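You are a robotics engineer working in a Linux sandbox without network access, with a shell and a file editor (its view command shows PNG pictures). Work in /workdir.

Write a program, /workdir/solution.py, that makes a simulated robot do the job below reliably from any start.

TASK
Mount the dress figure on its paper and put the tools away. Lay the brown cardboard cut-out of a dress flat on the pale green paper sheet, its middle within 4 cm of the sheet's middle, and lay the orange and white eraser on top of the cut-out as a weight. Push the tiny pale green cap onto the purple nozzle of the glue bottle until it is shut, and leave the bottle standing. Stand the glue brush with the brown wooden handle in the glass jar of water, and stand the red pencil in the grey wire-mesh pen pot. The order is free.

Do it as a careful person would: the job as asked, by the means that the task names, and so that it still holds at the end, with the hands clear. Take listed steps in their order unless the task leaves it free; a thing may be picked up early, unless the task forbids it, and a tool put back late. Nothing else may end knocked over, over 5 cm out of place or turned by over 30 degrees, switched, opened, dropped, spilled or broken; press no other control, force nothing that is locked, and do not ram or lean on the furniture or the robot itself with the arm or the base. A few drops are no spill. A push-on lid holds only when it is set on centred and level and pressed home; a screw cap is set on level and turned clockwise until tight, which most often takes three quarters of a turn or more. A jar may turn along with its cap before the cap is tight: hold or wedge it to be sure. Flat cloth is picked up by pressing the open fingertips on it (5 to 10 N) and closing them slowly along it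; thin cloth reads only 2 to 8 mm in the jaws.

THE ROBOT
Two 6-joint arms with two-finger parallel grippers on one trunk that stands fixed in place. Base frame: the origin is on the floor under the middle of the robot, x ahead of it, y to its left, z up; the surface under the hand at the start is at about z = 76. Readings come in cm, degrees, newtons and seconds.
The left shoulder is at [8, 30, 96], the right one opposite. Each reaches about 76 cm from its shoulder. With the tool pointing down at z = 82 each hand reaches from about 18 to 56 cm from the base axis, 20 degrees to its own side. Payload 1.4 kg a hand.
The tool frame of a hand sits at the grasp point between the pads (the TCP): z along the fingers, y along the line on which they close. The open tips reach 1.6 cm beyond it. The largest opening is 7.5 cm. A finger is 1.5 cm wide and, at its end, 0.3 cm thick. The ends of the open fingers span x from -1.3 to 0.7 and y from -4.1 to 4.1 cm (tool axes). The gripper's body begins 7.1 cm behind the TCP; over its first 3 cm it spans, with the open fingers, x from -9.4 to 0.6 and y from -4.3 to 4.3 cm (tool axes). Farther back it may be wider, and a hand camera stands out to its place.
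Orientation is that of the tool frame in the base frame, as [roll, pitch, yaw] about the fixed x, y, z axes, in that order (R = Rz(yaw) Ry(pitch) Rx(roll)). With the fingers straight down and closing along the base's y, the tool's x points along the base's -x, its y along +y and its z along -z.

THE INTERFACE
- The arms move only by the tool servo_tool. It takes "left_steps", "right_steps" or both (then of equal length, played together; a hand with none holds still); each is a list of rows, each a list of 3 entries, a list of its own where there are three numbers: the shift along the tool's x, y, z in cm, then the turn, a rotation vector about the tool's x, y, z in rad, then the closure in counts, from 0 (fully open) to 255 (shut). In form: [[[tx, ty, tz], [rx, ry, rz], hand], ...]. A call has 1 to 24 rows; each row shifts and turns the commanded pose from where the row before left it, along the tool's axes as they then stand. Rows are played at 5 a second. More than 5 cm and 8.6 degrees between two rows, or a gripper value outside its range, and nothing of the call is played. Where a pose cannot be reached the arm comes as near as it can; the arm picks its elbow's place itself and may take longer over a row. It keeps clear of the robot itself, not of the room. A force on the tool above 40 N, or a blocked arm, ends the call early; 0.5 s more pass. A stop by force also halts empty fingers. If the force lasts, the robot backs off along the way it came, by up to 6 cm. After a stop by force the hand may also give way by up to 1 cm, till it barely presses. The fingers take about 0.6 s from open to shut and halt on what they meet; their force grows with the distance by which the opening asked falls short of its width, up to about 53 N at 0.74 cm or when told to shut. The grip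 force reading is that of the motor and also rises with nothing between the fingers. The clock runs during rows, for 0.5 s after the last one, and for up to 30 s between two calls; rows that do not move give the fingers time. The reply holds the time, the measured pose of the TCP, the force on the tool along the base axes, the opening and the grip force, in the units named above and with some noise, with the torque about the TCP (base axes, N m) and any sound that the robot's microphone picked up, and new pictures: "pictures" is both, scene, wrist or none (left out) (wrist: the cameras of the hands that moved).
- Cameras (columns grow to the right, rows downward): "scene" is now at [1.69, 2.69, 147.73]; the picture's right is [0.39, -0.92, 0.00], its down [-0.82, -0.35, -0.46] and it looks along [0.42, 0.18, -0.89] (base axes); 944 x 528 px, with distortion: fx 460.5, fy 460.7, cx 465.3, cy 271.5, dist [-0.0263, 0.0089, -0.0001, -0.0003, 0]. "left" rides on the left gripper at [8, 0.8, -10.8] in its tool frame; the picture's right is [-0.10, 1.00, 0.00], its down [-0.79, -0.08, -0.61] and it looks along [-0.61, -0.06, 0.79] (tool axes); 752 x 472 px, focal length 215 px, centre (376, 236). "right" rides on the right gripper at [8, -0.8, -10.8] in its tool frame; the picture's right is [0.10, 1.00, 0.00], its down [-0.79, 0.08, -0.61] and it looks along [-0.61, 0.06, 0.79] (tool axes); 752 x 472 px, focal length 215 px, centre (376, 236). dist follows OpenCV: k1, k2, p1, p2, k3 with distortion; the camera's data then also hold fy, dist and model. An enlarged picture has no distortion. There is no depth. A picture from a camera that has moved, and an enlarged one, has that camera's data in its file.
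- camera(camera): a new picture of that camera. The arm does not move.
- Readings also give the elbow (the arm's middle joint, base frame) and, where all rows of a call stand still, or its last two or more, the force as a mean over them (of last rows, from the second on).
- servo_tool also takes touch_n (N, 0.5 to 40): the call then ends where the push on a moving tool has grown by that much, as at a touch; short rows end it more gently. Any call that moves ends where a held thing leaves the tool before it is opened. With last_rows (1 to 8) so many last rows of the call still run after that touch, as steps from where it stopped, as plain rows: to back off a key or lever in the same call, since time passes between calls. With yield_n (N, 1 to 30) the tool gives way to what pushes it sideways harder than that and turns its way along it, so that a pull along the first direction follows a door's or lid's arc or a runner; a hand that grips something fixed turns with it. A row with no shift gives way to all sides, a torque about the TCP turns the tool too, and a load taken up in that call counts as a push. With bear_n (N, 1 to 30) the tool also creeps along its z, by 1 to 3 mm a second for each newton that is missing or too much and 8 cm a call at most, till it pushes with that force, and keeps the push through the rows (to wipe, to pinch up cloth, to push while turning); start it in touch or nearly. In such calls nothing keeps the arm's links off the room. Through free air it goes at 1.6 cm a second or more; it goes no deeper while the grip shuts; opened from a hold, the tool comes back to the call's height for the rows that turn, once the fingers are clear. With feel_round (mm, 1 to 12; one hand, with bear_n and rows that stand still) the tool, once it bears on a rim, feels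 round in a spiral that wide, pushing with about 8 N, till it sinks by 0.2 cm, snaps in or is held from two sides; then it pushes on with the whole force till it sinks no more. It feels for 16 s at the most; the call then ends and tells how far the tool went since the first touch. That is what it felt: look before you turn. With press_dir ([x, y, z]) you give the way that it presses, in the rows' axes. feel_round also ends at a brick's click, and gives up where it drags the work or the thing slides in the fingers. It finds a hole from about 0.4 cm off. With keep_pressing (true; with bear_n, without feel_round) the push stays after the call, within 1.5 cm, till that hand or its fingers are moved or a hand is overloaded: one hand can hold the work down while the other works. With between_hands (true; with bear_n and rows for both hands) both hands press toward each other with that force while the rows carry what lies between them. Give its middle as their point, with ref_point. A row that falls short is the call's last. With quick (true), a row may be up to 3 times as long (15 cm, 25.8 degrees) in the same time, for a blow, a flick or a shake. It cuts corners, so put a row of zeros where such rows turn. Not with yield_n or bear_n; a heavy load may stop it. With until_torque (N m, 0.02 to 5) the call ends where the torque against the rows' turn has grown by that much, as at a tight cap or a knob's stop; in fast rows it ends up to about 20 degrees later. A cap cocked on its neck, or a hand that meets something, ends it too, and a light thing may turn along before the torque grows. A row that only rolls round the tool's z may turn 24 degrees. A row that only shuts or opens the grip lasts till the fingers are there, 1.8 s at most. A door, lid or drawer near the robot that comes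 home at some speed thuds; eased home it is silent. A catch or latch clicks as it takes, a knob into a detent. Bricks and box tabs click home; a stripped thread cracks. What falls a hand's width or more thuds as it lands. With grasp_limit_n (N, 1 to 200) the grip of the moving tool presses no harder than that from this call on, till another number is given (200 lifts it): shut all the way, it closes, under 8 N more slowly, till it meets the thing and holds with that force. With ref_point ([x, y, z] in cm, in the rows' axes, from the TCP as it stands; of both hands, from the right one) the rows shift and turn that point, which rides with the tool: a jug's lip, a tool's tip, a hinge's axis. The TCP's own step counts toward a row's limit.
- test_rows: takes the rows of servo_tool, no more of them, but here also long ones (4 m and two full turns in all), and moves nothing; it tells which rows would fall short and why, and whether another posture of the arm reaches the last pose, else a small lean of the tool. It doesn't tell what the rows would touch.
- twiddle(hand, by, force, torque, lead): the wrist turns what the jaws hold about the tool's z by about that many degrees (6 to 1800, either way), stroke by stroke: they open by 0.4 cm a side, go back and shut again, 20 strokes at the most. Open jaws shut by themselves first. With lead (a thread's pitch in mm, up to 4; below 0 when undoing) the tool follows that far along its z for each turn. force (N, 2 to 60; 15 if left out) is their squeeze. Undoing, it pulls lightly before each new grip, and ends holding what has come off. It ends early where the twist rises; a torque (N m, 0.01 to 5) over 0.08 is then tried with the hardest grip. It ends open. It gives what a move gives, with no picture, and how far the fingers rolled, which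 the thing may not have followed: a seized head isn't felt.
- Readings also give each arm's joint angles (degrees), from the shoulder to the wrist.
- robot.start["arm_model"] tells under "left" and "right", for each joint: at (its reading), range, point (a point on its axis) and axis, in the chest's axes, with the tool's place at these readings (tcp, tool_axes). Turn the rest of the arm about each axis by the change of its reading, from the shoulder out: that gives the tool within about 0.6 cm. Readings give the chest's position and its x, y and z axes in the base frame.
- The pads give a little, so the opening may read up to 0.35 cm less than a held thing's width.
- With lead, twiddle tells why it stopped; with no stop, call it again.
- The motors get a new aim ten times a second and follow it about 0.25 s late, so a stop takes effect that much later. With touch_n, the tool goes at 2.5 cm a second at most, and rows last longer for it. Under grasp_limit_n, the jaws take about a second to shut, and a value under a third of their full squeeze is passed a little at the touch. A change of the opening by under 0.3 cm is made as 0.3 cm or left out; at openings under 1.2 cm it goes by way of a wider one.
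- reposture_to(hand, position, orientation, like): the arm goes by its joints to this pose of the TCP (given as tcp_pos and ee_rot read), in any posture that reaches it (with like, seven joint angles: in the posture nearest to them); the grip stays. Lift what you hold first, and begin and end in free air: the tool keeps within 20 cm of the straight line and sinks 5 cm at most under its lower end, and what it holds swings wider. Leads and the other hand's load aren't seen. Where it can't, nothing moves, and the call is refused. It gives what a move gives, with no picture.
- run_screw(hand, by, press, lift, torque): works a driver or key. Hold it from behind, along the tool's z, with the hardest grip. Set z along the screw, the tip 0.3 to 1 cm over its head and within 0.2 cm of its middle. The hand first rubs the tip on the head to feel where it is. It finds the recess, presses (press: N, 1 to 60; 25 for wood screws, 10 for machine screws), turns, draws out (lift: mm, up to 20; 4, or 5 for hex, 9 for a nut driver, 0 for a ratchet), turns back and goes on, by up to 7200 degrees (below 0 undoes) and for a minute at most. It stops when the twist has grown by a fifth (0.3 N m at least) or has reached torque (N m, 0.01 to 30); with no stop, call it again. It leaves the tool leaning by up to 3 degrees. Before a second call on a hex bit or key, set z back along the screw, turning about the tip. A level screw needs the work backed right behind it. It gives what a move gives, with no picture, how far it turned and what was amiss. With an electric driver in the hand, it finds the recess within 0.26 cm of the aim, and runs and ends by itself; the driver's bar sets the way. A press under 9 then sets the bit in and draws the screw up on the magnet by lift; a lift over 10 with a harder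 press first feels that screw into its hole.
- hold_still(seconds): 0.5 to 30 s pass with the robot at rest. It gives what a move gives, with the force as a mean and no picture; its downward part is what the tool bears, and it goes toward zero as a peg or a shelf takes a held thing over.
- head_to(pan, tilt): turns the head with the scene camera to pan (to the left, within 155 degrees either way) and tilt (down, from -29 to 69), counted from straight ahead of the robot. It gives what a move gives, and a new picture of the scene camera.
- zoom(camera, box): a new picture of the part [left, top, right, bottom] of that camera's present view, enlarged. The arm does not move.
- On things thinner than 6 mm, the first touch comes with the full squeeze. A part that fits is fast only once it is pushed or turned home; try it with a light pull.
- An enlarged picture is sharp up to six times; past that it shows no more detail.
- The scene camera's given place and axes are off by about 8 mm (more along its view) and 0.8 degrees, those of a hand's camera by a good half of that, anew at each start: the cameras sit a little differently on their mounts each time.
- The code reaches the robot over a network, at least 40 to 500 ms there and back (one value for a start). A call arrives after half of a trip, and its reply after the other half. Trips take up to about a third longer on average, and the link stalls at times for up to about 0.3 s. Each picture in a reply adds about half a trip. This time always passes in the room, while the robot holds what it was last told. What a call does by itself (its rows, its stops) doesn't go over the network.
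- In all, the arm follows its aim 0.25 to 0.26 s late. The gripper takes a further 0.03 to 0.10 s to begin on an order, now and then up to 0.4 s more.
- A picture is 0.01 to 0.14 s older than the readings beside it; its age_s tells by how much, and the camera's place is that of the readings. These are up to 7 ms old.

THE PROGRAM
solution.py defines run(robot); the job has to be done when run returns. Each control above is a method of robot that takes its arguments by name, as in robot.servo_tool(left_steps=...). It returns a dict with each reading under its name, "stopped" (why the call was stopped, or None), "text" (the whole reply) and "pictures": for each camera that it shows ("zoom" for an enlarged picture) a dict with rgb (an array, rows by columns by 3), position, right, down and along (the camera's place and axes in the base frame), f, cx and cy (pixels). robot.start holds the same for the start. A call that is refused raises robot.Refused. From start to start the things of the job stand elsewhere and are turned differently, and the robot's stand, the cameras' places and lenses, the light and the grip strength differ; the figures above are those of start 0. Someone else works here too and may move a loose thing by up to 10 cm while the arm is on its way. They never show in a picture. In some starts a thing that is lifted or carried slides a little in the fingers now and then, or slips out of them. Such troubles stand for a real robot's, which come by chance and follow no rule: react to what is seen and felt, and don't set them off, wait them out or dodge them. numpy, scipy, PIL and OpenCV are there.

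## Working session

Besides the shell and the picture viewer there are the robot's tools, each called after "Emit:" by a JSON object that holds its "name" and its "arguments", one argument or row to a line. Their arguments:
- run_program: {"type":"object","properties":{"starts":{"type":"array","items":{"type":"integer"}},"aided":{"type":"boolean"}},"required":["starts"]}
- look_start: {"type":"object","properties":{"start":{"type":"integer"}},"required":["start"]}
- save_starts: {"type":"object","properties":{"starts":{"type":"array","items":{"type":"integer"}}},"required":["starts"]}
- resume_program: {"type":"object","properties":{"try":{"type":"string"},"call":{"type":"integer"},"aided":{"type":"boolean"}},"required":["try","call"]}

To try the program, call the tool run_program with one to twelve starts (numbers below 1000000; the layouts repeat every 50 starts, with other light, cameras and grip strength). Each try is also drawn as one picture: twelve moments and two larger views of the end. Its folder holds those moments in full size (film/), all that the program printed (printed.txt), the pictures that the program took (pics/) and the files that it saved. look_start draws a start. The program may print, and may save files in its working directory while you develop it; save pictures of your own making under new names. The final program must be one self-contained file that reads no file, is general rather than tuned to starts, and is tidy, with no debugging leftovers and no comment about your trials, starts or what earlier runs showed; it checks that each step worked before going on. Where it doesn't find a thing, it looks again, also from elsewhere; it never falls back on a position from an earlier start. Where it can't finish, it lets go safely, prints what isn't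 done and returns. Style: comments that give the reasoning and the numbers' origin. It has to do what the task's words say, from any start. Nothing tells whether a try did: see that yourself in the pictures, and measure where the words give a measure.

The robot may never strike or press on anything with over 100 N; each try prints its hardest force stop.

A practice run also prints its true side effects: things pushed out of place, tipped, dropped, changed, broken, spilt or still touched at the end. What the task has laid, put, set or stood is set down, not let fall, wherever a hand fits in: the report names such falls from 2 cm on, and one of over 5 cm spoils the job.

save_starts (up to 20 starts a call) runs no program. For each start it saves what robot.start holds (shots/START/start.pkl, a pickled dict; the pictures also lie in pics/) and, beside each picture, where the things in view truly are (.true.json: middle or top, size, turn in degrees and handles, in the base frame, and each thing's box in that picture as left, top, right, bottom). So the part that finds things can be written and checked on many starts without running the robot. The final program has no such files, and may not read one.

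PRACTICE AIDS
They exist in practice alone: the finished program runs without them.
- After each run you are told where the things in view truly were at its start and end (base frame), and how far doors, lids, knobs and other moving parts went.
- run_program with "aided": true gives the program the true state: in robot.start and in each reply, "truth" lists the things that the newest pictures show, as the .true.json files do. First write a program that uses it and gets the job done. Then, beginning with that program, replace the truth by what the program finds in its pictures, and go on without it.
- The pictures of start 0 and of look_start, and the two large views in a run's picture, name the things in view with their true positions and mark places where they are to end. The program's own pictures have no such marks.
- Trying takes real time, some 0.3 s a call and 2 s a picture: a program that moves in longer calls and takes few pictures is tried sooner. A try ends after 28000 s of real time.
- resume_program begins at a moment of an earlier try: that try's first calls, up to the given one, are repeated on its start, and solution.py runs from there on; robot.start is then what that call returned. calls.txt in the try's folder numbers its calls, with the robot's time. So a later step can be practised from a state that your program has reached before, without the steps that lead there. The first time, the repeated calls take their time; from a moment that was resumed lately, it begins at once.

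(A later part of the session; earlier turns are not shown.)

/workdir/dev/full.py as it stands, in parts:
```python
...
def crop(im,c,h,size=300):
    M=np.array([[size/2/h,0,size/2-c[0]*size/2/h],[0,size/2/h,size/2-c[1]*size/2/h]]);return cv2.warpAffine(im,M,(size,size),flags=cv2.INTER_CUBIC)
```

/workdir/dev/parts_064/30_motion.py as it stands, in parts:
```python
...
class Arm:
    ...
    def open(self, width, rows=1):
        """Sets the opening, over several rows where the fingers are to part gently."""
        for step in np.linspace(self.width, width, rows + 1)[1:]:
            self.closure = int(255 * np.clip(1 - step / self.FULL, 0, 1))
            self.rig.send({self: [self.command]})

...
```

View /workdir/dev/m562.png

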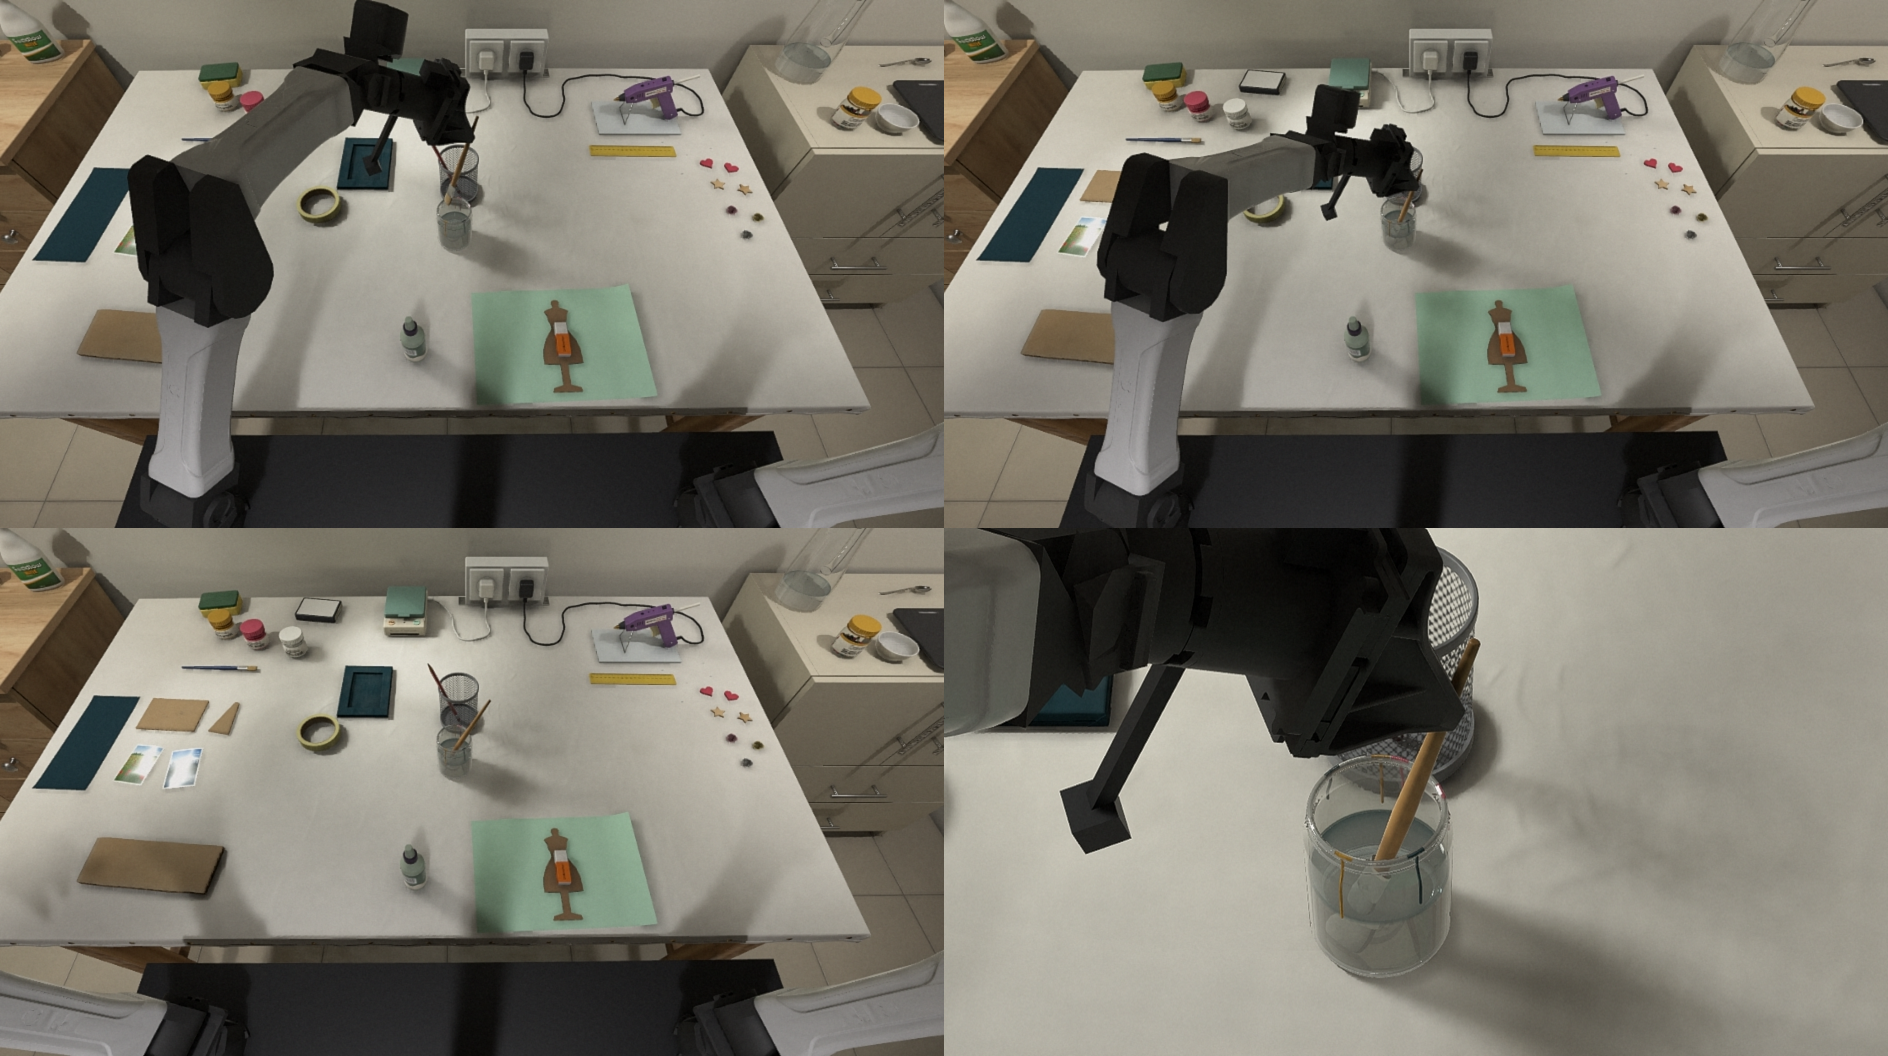

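```bash
cd /workdir; python3 -c "
from PIL import Image
c=Image.open('runs/064_start562/pics/221_scene.png').crop((400,120,520,260)).resize((840,980),Image.BICUBIC)
d=Image.open('runs/064_start562/pics/189_scene.png').crop((400,120,520,260)).resize((840,980),Image.BICUBIC)
e=Image.open('runs/064_start562/pics/183_zoom.png')
W=Image.new('RGB',(1680+944,980))
W.paste(c,(0,0));W.paste(d,(840,0));W.paste(e,(1680,0))
W.resize((1968,735)).save('dev/m562.png')"; ls runs/064_start562/*.png; cat dev/judge.py | head -60
```

```text
runs/064_start562/film.png
# usage: judge.py RUNPREFIX : last truths of aided logs
exec(open('/workdir/dev/t_plan.py').read().split("if __name__")[0])
for run in sorted(glob.glob(f'/workdir/runs/{sys.argv[1]}*')):
    log=pickle.load(open(run+'/log.pkl','rb'));T={};T0={};mv={}
    for n,k,r in log:
        for t in r.get('truth',[]):
            T[t['name']]=t;T0.setdefault(t['name'],t)
    if not T: print(run,'no truth');continue
    g=lambda n:T[NAME[n]];c=lambda n:np.array(g(n)['centre'])
    R=turn(2,rad(g('cut-out')['yaw']+90));e=(c('eraser')-c('cut-out'))@R;ey=(g('eraser')['yaw']-g('cut-out')['yaw']-90+90)%180-90
    m=np.interp(e[0],*np.transpose(DRESS),0,0)-abs(e[1])
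    snap=any('snap' in (r.get('heard') or '') for n,k,r in log);F=max(norm(np.array(r[s+'_wrist_force'])) for n,k,r in log for s in('left','right') if s+'_wrist_force' in r)
    mv={n:round(float(norm((c(n)-T0[NAME[n]]['centre'])[:2])),1) for n in('sheet','bottle','jar','pot')}
    print(run[14:],f"fig {norm((c('cut-out')-c('sheet'))[:2]):.1f} t{g('cut-out')['tilt']} er {e[:2].round(1)} y{ey:.0f} m{m:.1f} t{g('eraser')['tilt']} snap {snap}",*(f"{s} z{g(s)['foot_top_z']}" for s in('pencil','brush')),{k:v for k,v in mv.items() if v>.4},f'F{F:.0f}',[k for k in T if k not in NAME.values() and norm(np.array(T[k]['centre'])-T0[k]['centre'])>.5 and 'rose' not in k and 'star' not in k and 'heart' not in k])
```

View /workdir/dev/m562.png

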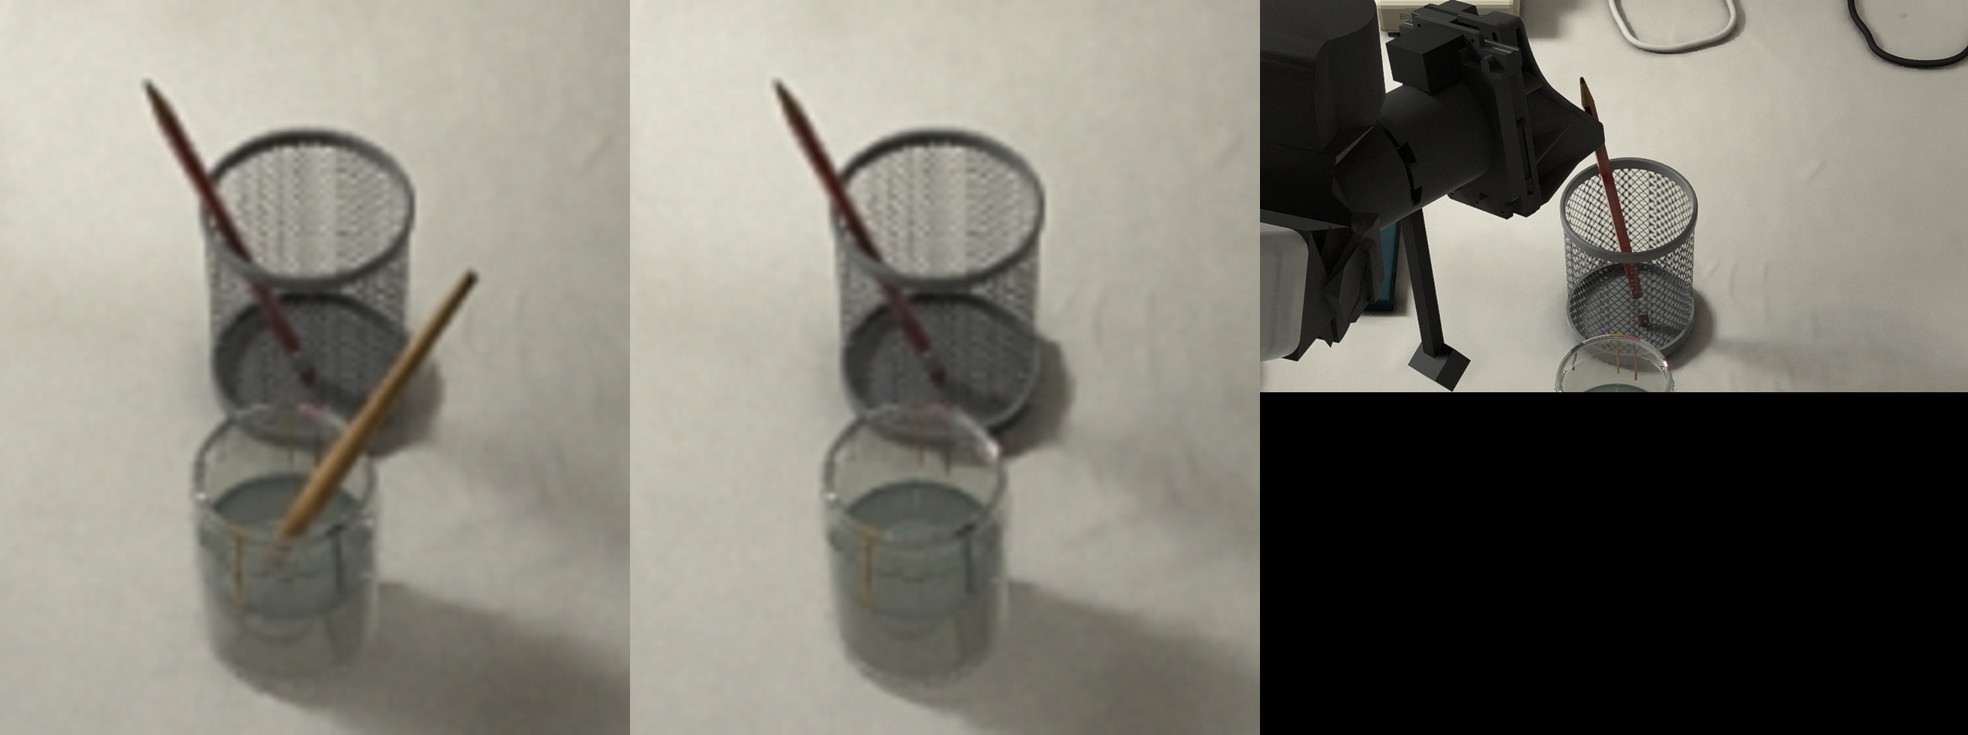

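View /workdir/runs/064_start562/film.png

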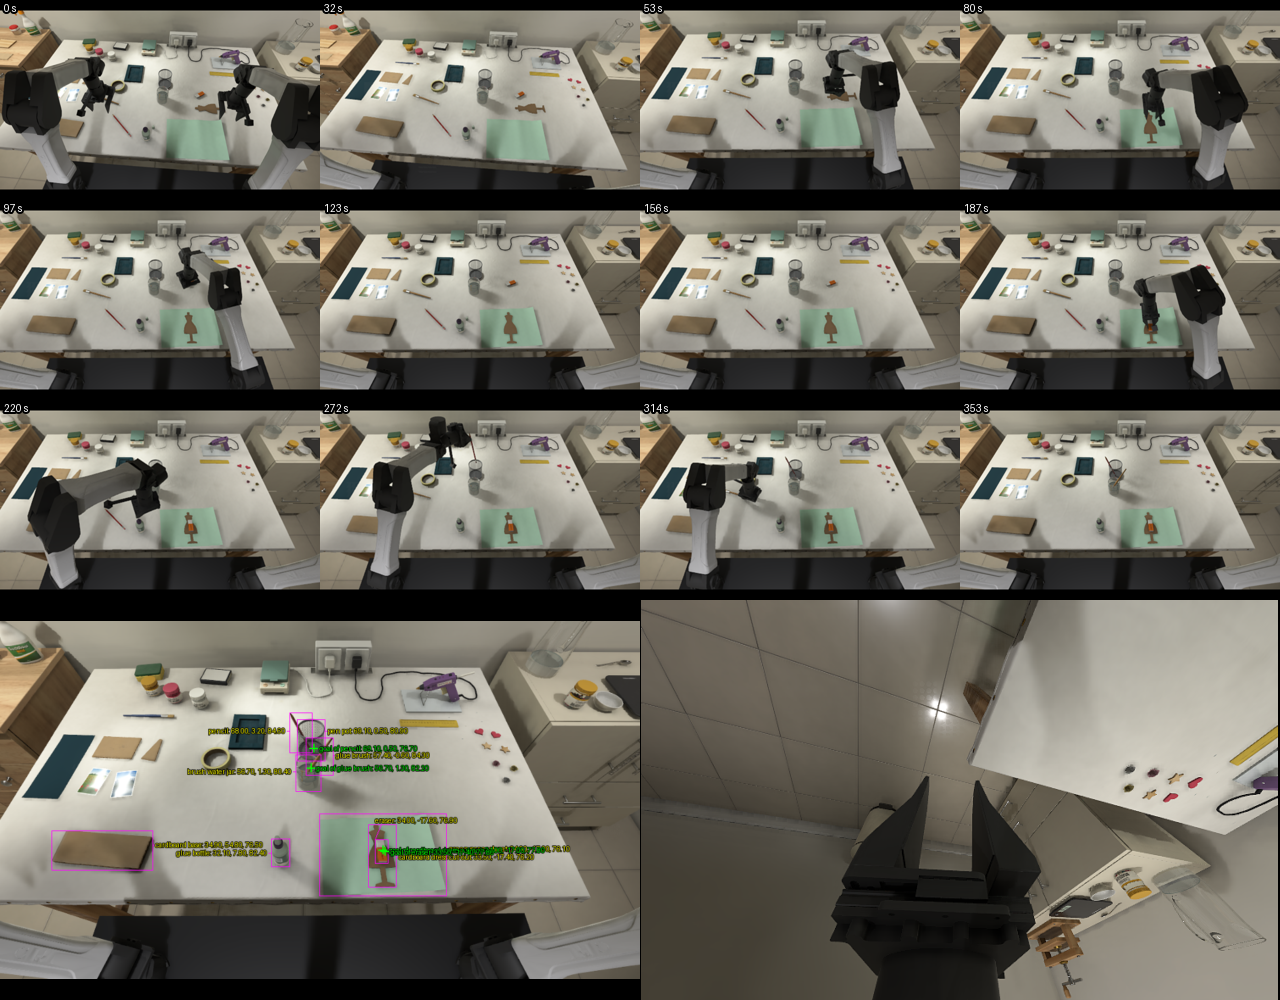

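```bash
cd /workdir; cmp solution.py dev/final_064.py && echo same
```

```text
same
```

Emit:
{"name": "run_program", "arguments": {
  "starts": [569,570,571,572,573,574,575,576,577,578]
}}

```text
start 569: the program ran to its end; ended at 325 s after 177 calls; force stops 0; side effects: none; picture: runs/065_start569/film.png
truly, at the start (base frame, cm): cardboard dress cut-out middle [55.7, -18.2, 76.2], turned 175.0 degrees; green paper sheet middle [39.0, -12.0, 76.2], its own corners [[28.1, 2.6, 76.1], [28.9, -27.0, 77.0], [49.9, -26.3, 77.4], [49.1, 3.1, 76.1]], 100% lying open; eraser middle [75.9, -17.8, 76.6], turned 111.0 degrees; glue bottle middle [36.1, 9.0, 82.4], turned -140.0 degrees; glue brush middle [41.8, 36.4, 76.6], turned 117.0 degrees; brush water jar middle [59.7, 3.2, 80.4], turned -74.0 degrees; pencil middle [45.2, 19.5, 76.4], turned -179.0 degrees; pen pot middle [70.9, 10.5, 80.9], turned -146.0 degrees; glue bottle cap middle [43.0, 10.0, 77.1], turned -90.0 degrees; cardboard base middle [39.9, 59.8, 76.5], turned 0.0 degrees; masking tape roll middle [70.0, 35.0, 76.9], turned -90.0 degrees; rolled paper rose middle [62.0, -53.5, 76.6], turned -90.0 degrees; rolled paper rose middle [66.5, -57.5, 76.6], turned -90.0 degrees; lake photo middle [61.5, 61.5, 76.1], its own corners [[56.3, 64.1, 76.0], [57.1, 57.7, 76.0], [66.7, 58.9, 76.0], [65.9, 65.3, 76.0]], 100% lying open; wooden star middle [76.0, -52.2, 76.2], turned -80.0 degrees; photo frame middle [82.6, 26.6, 76.5], turned -90.0 degrees
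truly, at the end (base frame, cm): cardboard dress cut-out middle [38.9, -12.0, 76.2], turned -92.0 degrees; green paper sheet middle [39.0, -12.0, 76.1], its own corners [[28.2, 2.6, 76.1], [28.8, -26.9, 77.0], [49.8, -26.4, 77.4], [49.2, 3.1, 76.1]], 100% lying open; eraser middle [36.7, -13.3, 76.9], turned -142.0 degrees; glue bottle middle [36.1, 9.0, 82.4], turned -140.0 degrees; glue brush middle [60.9, 1.5, 84.3], turned 122.0 degrees; brush water jar middle [59.7, 3.2, 80.4], turned -74.0 degrees; pencil middle [72.5, 10.5, 83.5], turned -171.0 degrees; pen pot middle [70.9, 10.5, 80.9], turned -146.0 degrees; cardboard base middle [39.9, 59.8, 76.5], turned 0.0 degrees
truly, parts that move: glue gun stand turns from 0 (shut) to 95 (open) degrees: 0.2 at the start, 0.2 to 0.2 on the way, 0.2 at the end; glue gun trigger slides from 0 (shut) to 11 (open) mm: -0 at the start, -0 to -0 on the way, -0 at the end; printer lid turns from 0 (shut) to 105 (open) degrees: -0 at the start, -0 to -0 on the way, -0 at the end; printer print key slides from 0 (shut) to 2 (open) mm: -0 at the start, -0 to -0 on the way, -0 at the end; printer power key slides from 0 (shut) to 2 (open) mm: -0 at the start, -0 to -0 on the way, -0 at the end
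Looking again: no arm can take the cap to its place
Looking again: no arm can take the cap to its place
Looking again: no arm can take the cap to its place
Looking again: no arm can take the cap to its place
Looking again: no arm can take the cap to its place
Looking again: no arm can take the cap to its place
Looking again: no arm can take the cap to its place
Looking again: no arm can take the cap to its place
Looking again: no arm can take the cap to its place
Looking again: the brush is not to be seen from above
Not done: push the cap onto the bottle

start 570: the program ran to its end; ended at 256 s after 148 calls; force stops 0; side effects: none; picture: runs/065_start570/film.png
truly, at the start (base frame, cm): cardboard dress cut-out middle [45.1, -13.2, 76.2], turned -11.0 degrees; green paper sheet middle [29.0, -7.0, 76.2], its own corners [[18.1, 7.6, 76.1], [18.9, -22.0, 77.0], [39.9, -21.3, 77.4], [39.1, 8.1, 76.1]], 100% lying open; eraser middle [54.5, -12.4, 76.6], turned -109.0 degrees; glue bottle middle [45.6, 15.4, 82.4], turned -31.0 degrees; glue brush middle [52.8, 37.5, 76.6], turned 89.0 degrees; brush water jar middle [59.2, 0.0, 80.4], turned 146.0 degrees; pencil middle [33.0, 28.3, 76.4], turned -161.0 degrees; pen pot middle [55.8, 12.5, 80.9], turned 56.0 degrees; glue bottle cap middle [33.0, 15.0, 77.1], turned -90.0 degrees; rolled paper rose middle [52.0, -48.5, 76.6], turned -90.0 degrees; masking tape roll middle [60.0, 40.0, 76.9], turned -90.0 degrees; rolled paper rose middle [56.5, -52.5, 76.6], turned -90.0 degrees; photo frame middle [72.6, 31.6, 76.5], turned -90.0 degrees; wooden star middle [64.6, -52.6, 76.2], turned -50.0 degrees; cardboard base middle [29.9, 64.8, 76.5], turned 0.0 degrees; wooden heart middle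 [72.3, -46.6, 76.2], turned -70.0 degrees
truly, at the end (base frame, cm): cardboard dress cut-out middle [29.1, -7.3, 76.2], turned -90.0 degrees; green paper sheet middle [29.0, -7.0, 76.1], its own corners [[18.1, 7.6, 76.1], [18.9, -22.0, 77.0], [39.9, -21.3, 77.4], [39.1, 8.1, 76.1]], 100% lying open; eraser middle [29.6, -7.0, 76.9], turned 15.0 degrees; glue bottle middle [45.6, 15.4, 82.4], turned -31.0 degrees; glue brush middle [61.1, 0.7, 84.3], turned -160.0 degrees; brush water jar middle [59.2, 0.0, 80.4], turned 146.0 degrees; pencil middle [55.5, 10.9, 83.5], turned 98.0 degrees; pen pot middle [55.8, 12.5, 80.9], turned 56.0 degrees; cardboard base middle [29.9, 64.8, 76.5], turned 0.0 degrees; lake photo middle [51.5, 66.5, 76.1], its own corners [[46.3, 69.1, 76.0], [47.1, 62.7, 76.0], [56.7, 63.9, 76.0], [55.9, 70.3, 76.0]], 100% lying open; rolled paper rose middle [52.0, -48.5, 76.6], turned -90.0 degrees
truly, parts that move: glue gun switch slides from 0 (shut) to 7 (open) mm: 0 at the start, 0 to 0 on the way, 0 at the end; glue gun stand turns from 0 (shut) to 95 (open) degrees: 0.2 at the start, 0.2 to 0.2 on the way, 0.2 at the end; glue gun trigger slides from 0 (shut) to 11 (open) mm: -0 at the start, -0 to -0 on the way, -0 at the end; glue stick in the gun slides from 0 (shut) to 52 (open) mm: 0 at the start, 0 to 0 on the way, 0 at the end; printer print key slides from 0 (shut) to 2 (open) mm: -0 at the start, -0 to -0 on the way, -0 at the end; printer power key slides from 0 (shut) to 2 (open) mm: -0 at the start, -0 to -0 on the way, -0 at the end
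Done: all five steps are checked.

start 571: the program ran to its end; ended at 281 s after 164 calls; force stops 0; side effects: none; picture: runs/065_start571/film.png
truly, at the start (base frame, cm): cardboard dress cut-out middle [45.0, -15.0, 76.2], turned 0.0 degrees; green paper sheet middle [29.0, -12.0, 76.2], its own corners [[18.1, 2.6, 76.1], [18.9, -27.0, 77.0], [39.9, -26.3, 77.4], [39.1, 3.1, 76.1]], 100% lying open; eraser middle [56.2, -16.9, 76.6], turned -148.0 degrees; glue bottle middle [42.4, 15.5, 82.4], turned -140.0 degrees; glue brush middle [34.6, 36.5, 76.6], turned 179.0 degrees; brush water jar middle [63.6, 3.0, 80.4], turned 7.0 degrees; pencil middle [36.7, 25.6, 76.4], turned 178.0 degrees; pen pot middle [49.9, -0.5, 80.9], turned 74.0 degrees; masking tape roll middle [60.0, 35.0, 76.9], turned -90.0 degrees; glue bottle cap middle [33.0, 10.0, 77.1], turned -90.0 degrees; rolled paper rose middle [52.0, -53.5, 76.6], turned -90.0 degrees; rolled paper rose middle [58.5, -52.5, 76.6], turned -90.0 degrees; cardboard base middle [29.9, 59.8, 76.5], turned 0.0 degrees; rolled paper rose middle [56.5, -57.5, 76.6], turned -90.0 degrees; photo frame middle [72.6, 26.6, 76.5], turned -90.0 degrees; lake photo middle [51.5, 61.5, 76.1], its own corners [[46.3, 64.1, 76.0], [47.1, 57.7, 76.0], [56.7, 58.9, 76.0], [55.9, 65.3, 76.0]], 100% lying open
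truly, at the end (base frame, cm): cardboard dress cut-out middle [29.1, -11.7, 76.2], turned 89.0 degrees; green paper sheet middle [28.9, -11.5, 76.1], its own corners [[18.0, 3.0, 76.1], [18.9, -26.5, 77.0], [39.9, -25.8, 77.4], [39.0, 3.7, 76.1]], 100% lying open; eraser middle [30.4, -12.4, 77.0], turned -41.0 degrees; glue bottle middle [42.4, 15.5, 82.4], turned -140.0 degrees; glue brush middle [65.6, 2.7, 84.3], turned 173.0 degrees; brush water jar middle [63.6, 3.0, 80.4], turned 7.0 degrees; pencil middle [49.8, -2.0, 83.5], turned 91.0 degrees; pen pot middle [49.9, -0.5, 80.9], turned 74.0 degrees; cardboard base middle [29.9, 59.8, 76.5], turned 0.0 degrees; lake photo middle [51.5, 61.5, 76.1], its own corners [[46.3, 64.1, 76.0], [47.1, 57.7, 76.0], [56.7, 58.9, 76.0], [55.9, 65.3, 76.0]], 100% lying open; rolled paper rose middle [52.0, -53.5, 76.6], turned -90.0 degrees
truly, parts that move: glue gun switch slides from 0 (shut) to 7 (open) mm: 0 at the start, 0 to 0 on the way, 0 at the end; glue gun stand turns from 0 (shut) to 95 (open) degrees: 0.2 at the start, 0.2 to 0.2 on the way, 0.2 at the end; printer print key slides from 0 (shut) to 2 (open) mm: -0 at the start, -0 to -0 on the way, -0 at the end; printer lid turns from 0 (shut) to 105 (open) degrees: -0 at the start, -0 to -0 on the way, -0 at the end; printer power key slides from 0 (shut) to 2 (open) mm: -0 at the start, -0 to -0 on the way, -0 at the end
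Done: all five steps are checked.

start 572: the program ran to its end; ended at 343 s after 195 calls; force stops 0; side effects: none; picture: runs/065_start572/film.png
truly, at the start (base frame, cm): cardboard dress cut-out middle [46.1, -26.8, 76.2], turned 5.0 degrees; green paper sheet middle [29.0, -12.0, 76.2], its own corners [[18.1, 2.6, 76.1], [18.9, -27.0, 77.0], [39.9, -26.3, 77.4], [39.1, 3.1, 76.1]], 100% lying open; eraser middle [64.8, -11.7, 76.6], turned 101.0 degrees; glue bottle middle [49.6, 7.3, 82.4], turned -175.0 degrees; glue brush middle [31.1, 37.3, 76.6], turned -97.0 degrees; brush water jar middle [50.4, -6.6, 80.4], turned -170.0 degrees; pencil middle [34.9, 31.0, 76.4], turned -91.0 degrees; pen pot middle [46.4, 17.8, 80.9], turned 179.0 degrees; glue bottle cap middle [33.0, 10.0, 77.1], turned -90.0 degrees; masking tape roll middle [60.0, 35.0, 76.9], turned -90.0 degrees; rolled paper rose middle [52.0, -53.5, 76.6], turned -90.0 degrees; rolled paper rose middle [58.5, -52.5, 76.6], turned -90.0 degrees; cardboard base middle [29.9, 59.8, 76.5], turned 0.0 degrees; rolled paper rose middle [56.5, -57.5, 76.6], turned -90.0 degrees; photo frame middle [72.6, 26.6, 76.5], turned -90.0 degrees; lake photo middle [51.5, 61.5, 76.1], its own corners [[46.3, 64.1, 76.0], [47.1, 57.7, 76.0], [56.7, 58.9, 76.0], [55.9, 65.3, 76.0]], 100% lying open
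truly, at the end (base frame, cm): cardboard dress cut-out middle [28.9, -12.1, 76.2], turned -90.0 degrees; green paper sheet middle [29.0, -12.0, 76.1], its own corners [[18.1, 2.5, 76.1], [18.9, -27.0, 77.0], [39.9, -26.3, 77.4], [39.1, 3.1, 76.1]], 100% lying open; eraser middle [28.5, -12.9, 77.0], turned -56.0 degrees; glue bottle middle [49.6, 7.3, 82.4], turned -175.0 degrees; glue brush middle [51.2, -8.5, 84.3], turned 115.0 degrees; brush water jar middle [50.4, -6.6, 80.4], turned -170.0 degrees; pencil middle [46.5, 16.2, 83.6], turned -78.0 degrees; pen pot middle [46.4, 17.8, 80.9], turned 179.0 degrees; cardboard base middle [29.9, 59.8, 76.5], turned 0.0 degrees; rolled paper rose middle [52.0, -53.5, 76.6], turned -90.0 degrees; lake photo middle [51.5, 61.5, 76.1], its own corners [[46.3, 64.1, 76.0], [47.1, 57.7, 76.0], [56.7, 58.9, 76.0], [55.9, 65.3, 76.0]], 100% lying open
truly, parts that move: glue gun switch slides from 0 (shut) to 7 (open) mm: 0 at the start, 0 to 0 on the way, 0 at the end; glue gun stand turns from 0 (shut) to 95 (open) degrees: 0.2 at the start, 0.2 to 0.2 on the way, 0.2 at the end; glue gun trigger slides from 0 (shut) to 11 (open) mm: -0 at the start, -0 to -0 on the way, -0 at the end
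Looking again: stopped in row 6 (left hand): the held thing left the tool; the commanded pose is now the measured one
Done: all five steps are checked.

start 573: the program ran to its end; ended at 300 s after 152 calls; force stops 0; side effects: none; picture: runs/065_start573/film.png
truly, at the start (base frame, cm): cardboard dress cut-out middle [49.0, -17.0, 76.2], turned -23.0 degrees; green paper sheet middle [29.0, -12.0, 76.2], its own corners [[18.1, 2.6, 76.1], [18.9, -27.0, 77.0], [39.9, -26.3, 77.4], [39.1, 3.1, 76.1]], 100% lying open; eraser middle [61.9, -3.9, 76.6], turned 37.0 degrees; glue bottle middle [44.0, 15.7, 82.4], turned -17.0 degrees; glue brush middle [38.6, 37.4, 76.6], turned 42.0 degrees; brush water jar middle [45.7, 1.1, 80.4], turned -27.0 degrees; pencil middle [30.3, 15.3, 76.4], turned -172.0 degrees; pen pot middle [64.9, 6.3, 80.9], turned 50.0 degrees; glue bottle cap middle [33.0, 10.0, 77.1], turned -90.0 degrees; masking tape roll middle [60.0, 35.0, 76.9], turned -90.0 degrees; rolled paper rose middle [52.0, -53.5, 76.6], turned -90.0 degrees; rolled paper rose middle [58.5, -52.5, 76.6], turned -90.0 degrees; cardboard base middle [29.9, 59.8, 76.5], turned 0.0 degrees; rolled paper rose middle [56.5, -57.5, 76.6], turned -90.0 degrees; photo frame middle [72.6, 26.6, 76.5], turned -90.0 degrees; lake photo middle [51.5, 61.5, 76.1], its own corners [[46.3, 64.1, 76.0], [47.1, 57.7, 76.0], [56.7, 58.9, 76.0], [55.9, 65.3, 76.0]], 100% lying open
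truly, at the end (base frame, cm): cardboard dress cut-out middle [29.0, -12.2, 76.2], turned -89.0 degrees; green paper sheet middle [29.0, -12.0, 76.1], its own corners [[18.1, 2.6, 76.1], [18.9, -27.0, 77.0], [39.9, -26.3, 77.4], [39.1, 3.1, 76.1]], 100% lying open; eraser middle [27.3, -11.2, 76.9], turned 136.0 degrees; glue bottle middle [44.0, 15.7, 82.4], turned -17.0 degrees; glue brush middle [45.3, -0.9, 84.3], turned 74.0 degrees; brush water jar middle [45.7, 1.1, 80.4], turned -27.0 degrees; pencil middle [66.4, 6.7, 83.5], turned -156.0 degrees; pen pot middle [64.9, 6.3, 80.9], turned 50.0 degrees; cardboard base middle [29.9, 59.8, 76.5], turned 0.0 degrees; lake photo middle [51.5, 61.5, 76.1], its own corners [[46.3, 64.1, 76.0], [47.1, 57.7, 76.0], [56.7, 58.9, 76.0], [55.9, 65.3, 76.0]], 100% lying open; rolled paper rose middle [52.0, -53.5, 76.6], turned -90.0 degrees
truly, parts that move: glue gun switch slides from 0 (shut) to 7 (open) mm: 0 at the start, 0 to 0 on the way, 0 at the end; glue gun stand turns from 0 (shut) to 95 (open) degrees: 0.2 at the start, 0.2 to 0.2 on the way, 0.2 at the end; printer print key slides from 0 (shut) to 2 (open) mm: -0 at the start, -0 to -0 on the way, -0 at the end; printer power key slides from 0 (shut) to 2 (open) mm: -0 at the start, -0 to -0 on the way, -0 at the end; printer lid turns from 0 (shut) to 105 (open) degrees: -0 at the start, -0 to -0 on the way, -0 at the end
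Done: all five steps are checked.

start 574: the program ran to its end; ended at 326 s after 162 calls; force stops 0; side effects: none; picture: runs/065_start574/film.png
truly, at the start (base frame, cm): cardboard dress cut-out middle [49.7, -16.5, 76.2], turned 175.0 degrees; green paper sheet middle [29.0, -12.0, 76.2], its own corners [[18.1, 2.6, 76.1], [18.9, -27.0, 77.0], [39.9, -26.3, 77.4], [39.1, 3.1, 76.1]], 100% lying open; eraser middle [61.4, -14.9, 76.6], turned -159.0 degrees; glue bottle middle [42.8, -1.8, 82.4], turned 61.0 degrees; glue brush middle [43.5, 44.3, 76.6], turned -90.0 degrees; brush water jar middle [63.1, -0.3, 80.4], turned 85.0 degrees; pencil middle [33.2, 29.1, 76.4], turned -116.0 degrees; pen pot middle [52.3, 2.7, 80.9], turned 164.0 degrees; glue bottle cap middle [33.0, 10.0, 77.1], turned -90.0 degrees; masking tape roll middle [60.0, 35.0, 76.9], turned -90.0 degrees; rolled paper rose middle [52.0, -53.5, 76.6], turned -90.0 degrees; rolled paper rose middle [58.5, -52.5, 76.6], turned -90.0 degrees; cardboard base middle [29.9, 59.8, 76.5], turned 0.0 degrees; rolled paper rose middle [56.5, -57.5, 76.6], turned -90.0 degrees; photo frame middle [72.6, 26.6, 76.5], turned -90.0 degrees; lake photo middle [51.5, 61.5, 76.1], its own corners [[46.3, 64.1, 76.0], [47.1, 57.7, 76.0], [56.7, 58.9, 76.0], [55.9, 65.3, 76.0]], 100% lying open
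truly, at the end (base frame, cm): cardboard dress cut-out middle [28.9, -12.2, 76.2], turned -89.0 degrees; green paper sheet middle [28.8, -11.7, 76.1], its own corners [[17.8, 2.8, 76.1], [18.8, -26.8, 77.0], [39.8, -26.0, 77.4], [38.8, 3.5, 76.1]], 100% lying open; eraser middle [28.4, -13.1, 76.9], turned -53.0 degrees; glue bottle middle [42.8, -1.8, 82.4], turned 61.0 degrees; glue brush middle [63.4, -2.3, 84.3], turned 99.0 degrees; brush water jar middle [63.1, -0.3, 80.4], turned 85.0 degrees; pencil middle [52.0, 1.2, 83.5], turned 91.0 degrees; pen pot middle [52.3, 2.7, 80.9], turned 164.0 degrees; cardboard base middle [29.9, 59.8, 76.5], turned 0.0 degrees; lake photo middle [51.5, 61.5, 76.1], its own corners [[46.3, 64.1, 76.0], [47.1, 57.7, 76.0], [56.7, 58.9, 76.0], [55.9, 65.3, 76.0]], 100% lying open; rolled paper rose middle [52.0, -53.5, 76.6], turned -90.0 degrees
truly, parts that move: glue gun stand turns from 0 (shut) to 95 (open) degrees: 0.2 at the start, 0.2 to 0.2 on the way, 0.2 at the end; glue gun trigger slides from 0 (shut) to 11 (open) mm: -0 at the start, -0 to -0 on the way, -0 at the end; glue gun switch slides from 0 (shut) to 7 (open) mm: 0 at the start, 0 to 0 on the way, 0 at the end; printer power key slides from 0 (shut) to 2 (open) mm: -0 at the start, -0 to -0 on the way, -0 at the end; printer print key slides from 0 (shut) to 2 (open) mm: -0 at the start, -0 to -0 on the way, -0 at the end
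Looking again: the brush is not to be seen from above
Done: all five steps are checked.

start 575: the program ran to its end; ended at 272 s after 147 calls; force stops 0; side effects: none; picture: runs/065_start575/film.png
truly, at the start (base frame, cm): cardboard dress cut-out middle [50.0, -20.0, 76.2], turned 0.0 degrees; green paper sheet middle [34.0, -17.0, 76.2], its own corners [[23.1, -2.4, 76.1], [23.9, -32.0, 77.0], [44.9, -31.3, 77.4], [44.1, -1.9, 76.1]], 100% lying open; eraser middle [56.7, -21.5, 76.6], turned -161.0 degrees; glue bottle middle [48.6, 3.7, 82.4], turned 159.0 degrees; glue brush middle [36.6, 20.3, 76.6], turned 113.0 degrees; brush water jar middle [57.2, -3.7, 80.4], turned 93.0 degrees; pencil middle [54.1, 16.3, 76.4], turned 105.0 degrees; pen pot middle [62.3, 13.7, 80.9], turned -1.0 degrees; glue bottle cap middle [38.0, 5.0, 77.1], turned -90.0 degrees; masking tape roll middle [65.0, 30.0, 76.9], turned -90.0 degrees; cardboard base middle [34.9, 54.8, 76.5], turned 0.0 degrees; lake photo middle [56.5, 56.5, 76.1], its own corners [[51.3, 59.1, 76.0], [52.1, 52.7, 76.0], [61.7, 53.9, 76.0], [60.9, 60.3, 76.0]], 100% lying open; rolled paper rose middle [57.0, -58.5, 76.6], turned -90.0 degrees; cardboard strut middle [70.0, 51.0, 76.2], turned -102.0 degrees; rolled paper rose middle [63.5, -57.5, 76.6], turned -90.0 degrees; photo frame middle [77.6, 21.6, 76.5], turned -90.0 degrees
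truly, at the end (base frame, cm): cardboard dress cut-out middle [34.0, -17.0, 76.2], turned 89.0 degrees; green paper sheet middle [34.0, -17.0, 76.1], its own corners [[23.1, -2.4, 76.1], [23.9, -32.0, 77.0], [44.9, -31.3, 77.4], [44.1, -1.9, 76.1]], 100% lying open; eraser middle [33.6, -17.0, 77.0], turned 179.0 degrees; glue bottle middle [48.6, 3.7, 82.4], turned 158.0 degrees; glue brush middle [57.5, -5.7, 84.3], turned 102.0 degrees; brush water jar middle [57.2, -3.7, 80.4], turned 93.0 degrees; pencil middle [63.1, 12.3, 83.5], turned -61.0 degrees; pen pot middle [62.3, 13.7, 80.9], turned -1.0 degrees; cardboard base middle [34.9, 54.8, 76.5], turned 0.0 degrees
truly, parts that move: glue gun stand turns from 0 (shut) to 95 (open) degrees: 0.2 at the start, 0.2 to 0.2 on the way, 0.2 at the end; printer print key slides from 0 (shut) to 2 (open) mm: -0 at the start, -0 to -0 on the way, -0 at the end; printer power key slides from 0 (shut) to 2 (open) mm: -0 at the start, -0 to -0 on the way, -0 at the end
Done: all five steps are checked.

start 576: the program ran to its end; ended at 301 s after 144 calls; force stops 0; side effects: none; picture: runs/065_start576/film.png
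truly, at the start (base frame, cm): cardboard dress cut-out middle [48.7, -17.8, 76.2], turned 25.0 degrees; green paper sheet middle [29.0, -12.0, 76.2], its own corners [[18.1, 2.6, 76.1], [18.9, -27.0, 77.0], [39.9, -26.3, 77.4], [39.1, 3.1, 76.1]], 100% lying open; eraser middle [58.8, -14.1, 76.6], turned -68.0 degrees; glue bottle middle [43.7, 11.8, 82.4], turned 110.0 degrees; glue brush middle [28.8, 29.6, 76.6], turned -117.0 degrees; brush water jar middle [49.0, -1.1, 80.4], turned -84.0 degrees; pencil middle [43.9, 28.8, 76.4], turned 56.0 degrees; pen pot middle [53.8, 12.1, 80.9], turned 159.0 degrees; glue bottle cap middle [33.0, 10.0, 77.1], turned -90.0 degrees; masking tape roll middle [60.0, 35.0, 76.9], turned -90.0 degrees; rolled paper rose middle [52.0, -53.5, 76.6], turned -90.0 degrees; rolled paper rose middle [58.5, -52.5, 76.6], turned -90.0 degrees; cardboard base middle [29.9, 59.8, 76.5], turned 0.0 degrees; rolled paper rose middle [56.5, -57.5, 76.6], turned -90.0 degrees; photo frame middle [72.6, 26.6, 76.5], turned -90.0 degrees; lake photo middle [51.5, 61.5, 76.1], its own corners [[46.3, 64.1, 76.0], [47.1, 57.7, 76.0], [56.7, 58.9, 76.0], [55.9, 65.3, 76.0]], 100% lying open
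truly, at the end (base frame, cm): cardboard dress cut-out middle [29.2, -11.3, 76.2], turned 87.0 degrees; green paper sheet middle [28.7, -12.0, 76.2], its own corners [[17.8, 2.5, 76.1], [18.7, -27.1, 76.9], [39.6, -26.3, 77.7], [38.8, 3.1, 76.1]], 100% lying open; eraser middle [31.4, -12.0, 76.9], turned 3.0 degrees; glue bottle middle [43.7, 11.8, 82.4], turned 110.0 degrees; glue brush middle [51.2, 0.0, 85.2], turned -135.0 degrees; brush water jar middle [49.0, -1.1, 80.4], turned -84.0 degrees; pencil middle [54.1, 10.5, 83.5], turned -80.0 degrees; pen pot middle [53.8, 12.1, 80.9], turned 159.0 degrees; cardboard base middle [29.9, 59.8, 76.5], turned 0.0 degrees; rolled paper rose middle [52.0, -53.5, 76.6], turned -90.0 degrees; lake photo middle [51.5, 61.5, 76.1], its own corners [[46.3, 64.1, 76.0], [47.1, 57.7, 76.0], [56.7, 58.9, 76.0], [55.9, 65.3, 76.0]], 100% lying open
truly, parts that move: glue gun stand turns from 0 (shut) to 95 (open) degrees: 0.2 at the start, 0.2 to 0.2 on the way, 0.2 at the end; printer print key slides from 0 (shut) to 2 (open) mm: -0 at the start, -0 to -0 on the way, -0 at the end; printer power key slides from 0 (shut) to 2 (open) mm: -0 at the start, -0 to -0 on the way, -0 at the end
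Done: all five steps are checked.

start 577: the program ran to its end; ended at 387 s after 204 calls; force stops 0; side effects: none; picture: runs/065_start577/film.png
truly, at the start (base frame, cm): cardboard dress cut-out middle [30.3, -36.3, 76.2], turned 142.0 degrees; green paper sheet middle [15.6, -25.4, 76.2], its own corners [[18.2, -7.5, 76.1], [-2.2, -28.9, 77.0], [13.1, -43.3, 77.4], [33.4, -21.9, 76.1]], 100% lying open; eraser middle [37.0, -49.0, 76.6], turned -32.0 degrees; glue bottle middle [30.9, -7.3, 82.4], turned 80.0 degrees; glue brush middle [45.4, 6.5, 76.6], turned -63.0 degrees; brush water jar middle [46.5, -38.7, 80.4], turned -38.0 degrees; pencil middle [53.1, -14.5, 76.4], turned -27.0 degrees; pen pot middle [46.1, -22.9, 80.9], turned -128.0 degrees; glue bottle cap middle [33.9, -12.7, 77.1], turned -135.0 degrees; cardboard base middle [67.0, 24.7, 76.5], turned -45.0 degrees; photo frame middle [73.6, -29.0, 76.5], turned -135.0 degrees; masking tape roll middle [70.7, -14.1, 76.9], turned -135.0 degrees
truly, at the end (base frame, cm): cardboard dress cut-out middle [17.4, -25.4, 76.2], turned 109.0 degrees; green paper sheet middle [15.5, -25.4, 76.1], its own corners [[18.1, -7.4, 76.1], [-2.2, -28.9, 77.0], [13.1, -43.3, 77.4], [33.4, -21.8, 76.2]], 100% lying open; eraser middle [20.4, -24.0, 76.9], turned 40.0 degrees; glue bottle middle [30.9, -7.2, 82.4], turned 80.0 degrees; glue brush middle [48.1, -37.4, 84.3], turned -131.0 degrees; brush water jar middle [46.5, -38.8, 80.4], turned -38.0 degrees; pencil middle [46.2, -21.4, 83.5], turned -101.0 degrees; pen pot middle [46.1, -22.9, 80.9], turned -127.0 degrees; rolled paper rose middle [2.5, -71.1, 76.6], turned -135.0 degrees; rolled paper rose middle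 [7.8, -75.0, 76.6], turned -135.0 degrees; wooden star middle [13.3, -80.0, 76.2], turned -125.0 degrees; rolled paper rose middle [2.8, -77.1, 76.6], turned -135.0 degrees; wooden star middle [8.5, -82.9, 76.2], turned -95.0 degrees; ruler middle [32.9, -75.3, 76.1], turned -136.0 degrees; wooden heart middle [18.2, -84.0, 76.2], turned -115.0 degrees; glue gun switch middle [36.6, -87.9, 87.0], slid to 0.0 (shut 0.0, open 0.7)
truly, parts that move: printer lid turns from 0 (shut) to 105 (open) degrees: -0 at the start, -0 to -0 on the way, -0 at the end; printer print key slides from 0 (shut) to 2 (open) mm: -0 at the start, -0 to -0 on the way, -0 at the end; printer power key slides from 0 (shut) to 2 (open) mm: -0 at the start, -0 to -0 on the way, -0 at the end; glue gun switch slides from 0 (shut) to 7 (open) mm: 0 at the start, 0 to 0 on the way, 0 at the end; glue stick in the gun slides from 0 (shut) to 52 (open) mm: 0 at the start, 0 to 0 on the way, 0 at the end; glue gun stand turns from 0 (shut) to 95 (open) degrees: 0.2 at the start, 0.2 to 0.2 on the way, 0.2 at the end; glue gun trigger slides from 0 (shut) to 11 (open) mm: -0 at the start, -0 to -0 on the way, -0 at the end
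Done: all five steps are checked.

start 578: the program ran to its end; ended at 343 s after 176 calls; force stops 0; side effects: none; picture: runs/065_start578/film.png
truly, at the start (base frame, cm): cardboard dress cut-out middle [51.8, -21.8, 76.2], turned -11.0 degrees; green paper sheet middle [34.0, -12.0, 76.2], its own corners [[23.1, 2.6, 76.1], [23.9, -27.0, 77.0], [44.9, -26.3, 77.4], [44.1, 3.1, 76.1]], 100% lying open; eraser middle [57.8, -7.2, 76.6], turned 178.0 degrees; glue bottle middle [44.4, 7.8, 82.4], turned 44.0 degrees; glue brush middle [49.4, 33.9, 76.6], turned -147.0 degrees; brush water jar middle [56.8, 1.0, 80.4], turned -16.0 degrees; pencil middle [52.3, 21.1, 76.4], turned 162.0 degrees; pen pot middle [57.0, 11.0, 80.9], turned -90.0 degrees; glue bottle cap middle [38.0, 10.0, 77.1], turned -90.0 degrees; masking tape roll middle [65.0, 35.0, 76.9], turned -90.0 degrees; rolled paper rose middle [57.0, -53.5, 76.6], turned -90.0 degrees; cardboard base middle [34.9, 59.8, 76.5], turned 0.0 degrees; rolled paper rose middle [63.5, -52.5, 76.6], turned -90.0 degrees; rolled paper rose middle [61.5, -57.5, 76.6], turned -90.0 degrees; lake photo middle [56.5, 61.5, 76.1], its own corners [[51.3, 64.1, 76.0], [52.1, 57.7, 76.0], [61.7, 58.9, 76.0], [60.9, 65.3, 76.0]], 100% lying open; photo frame middle [77.6, 26.6, 76.5], turned -90.0 degrees
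truly, at the end (base frame, cm): cardboard dress cut-out middle [33.9, -12.5, 76.2], turned -91.0 degrees; green paper sheet middle [34.0, -12.0, 76.1], its own corners [[23.1, 2.5, 76.1], [23.8, -27.0, 77.0], [44.8, -26.4, 77.4], [44.1, 3.1, 76.1]], 100% lying open; eraser middle [32.4, -13.6, 76.9], turned -115.0 degrees; glue bottle middle [44.2, 7.9, 82.4], turned 44.0 degrees; glue brush middle [55.9, -0.9, 84.3], turned 75.0 degrees; brush water jar middle [56.8, 1.0, 80.4], turned -16.0 degrees; pencil middle [55.6, 10.1, 83.6], turned -143.0 degrees; pen pot middle [57.0, 11.0, 80.9], turned -90.0 degrees; cardboard base middle [34.9, 59.8, 76.5], turned 0.0 degrees
truly, parts that move: glue gun stand turns from 0 (shut) to 95 (open) degrees: 0.2 at the start, 0.2 to 0.2 on the way, 0.2 at the end; printer power key slides from 0 (shut) to 2 (open) mm: -0 at the start, -0 to -0 on the way, -0 at the end; printer print key slides from 0 (shut) to 2 (open) mm: -0 at the start, -0 to -0 on the way, -0 at the end
Done: all five steps are checked.
```

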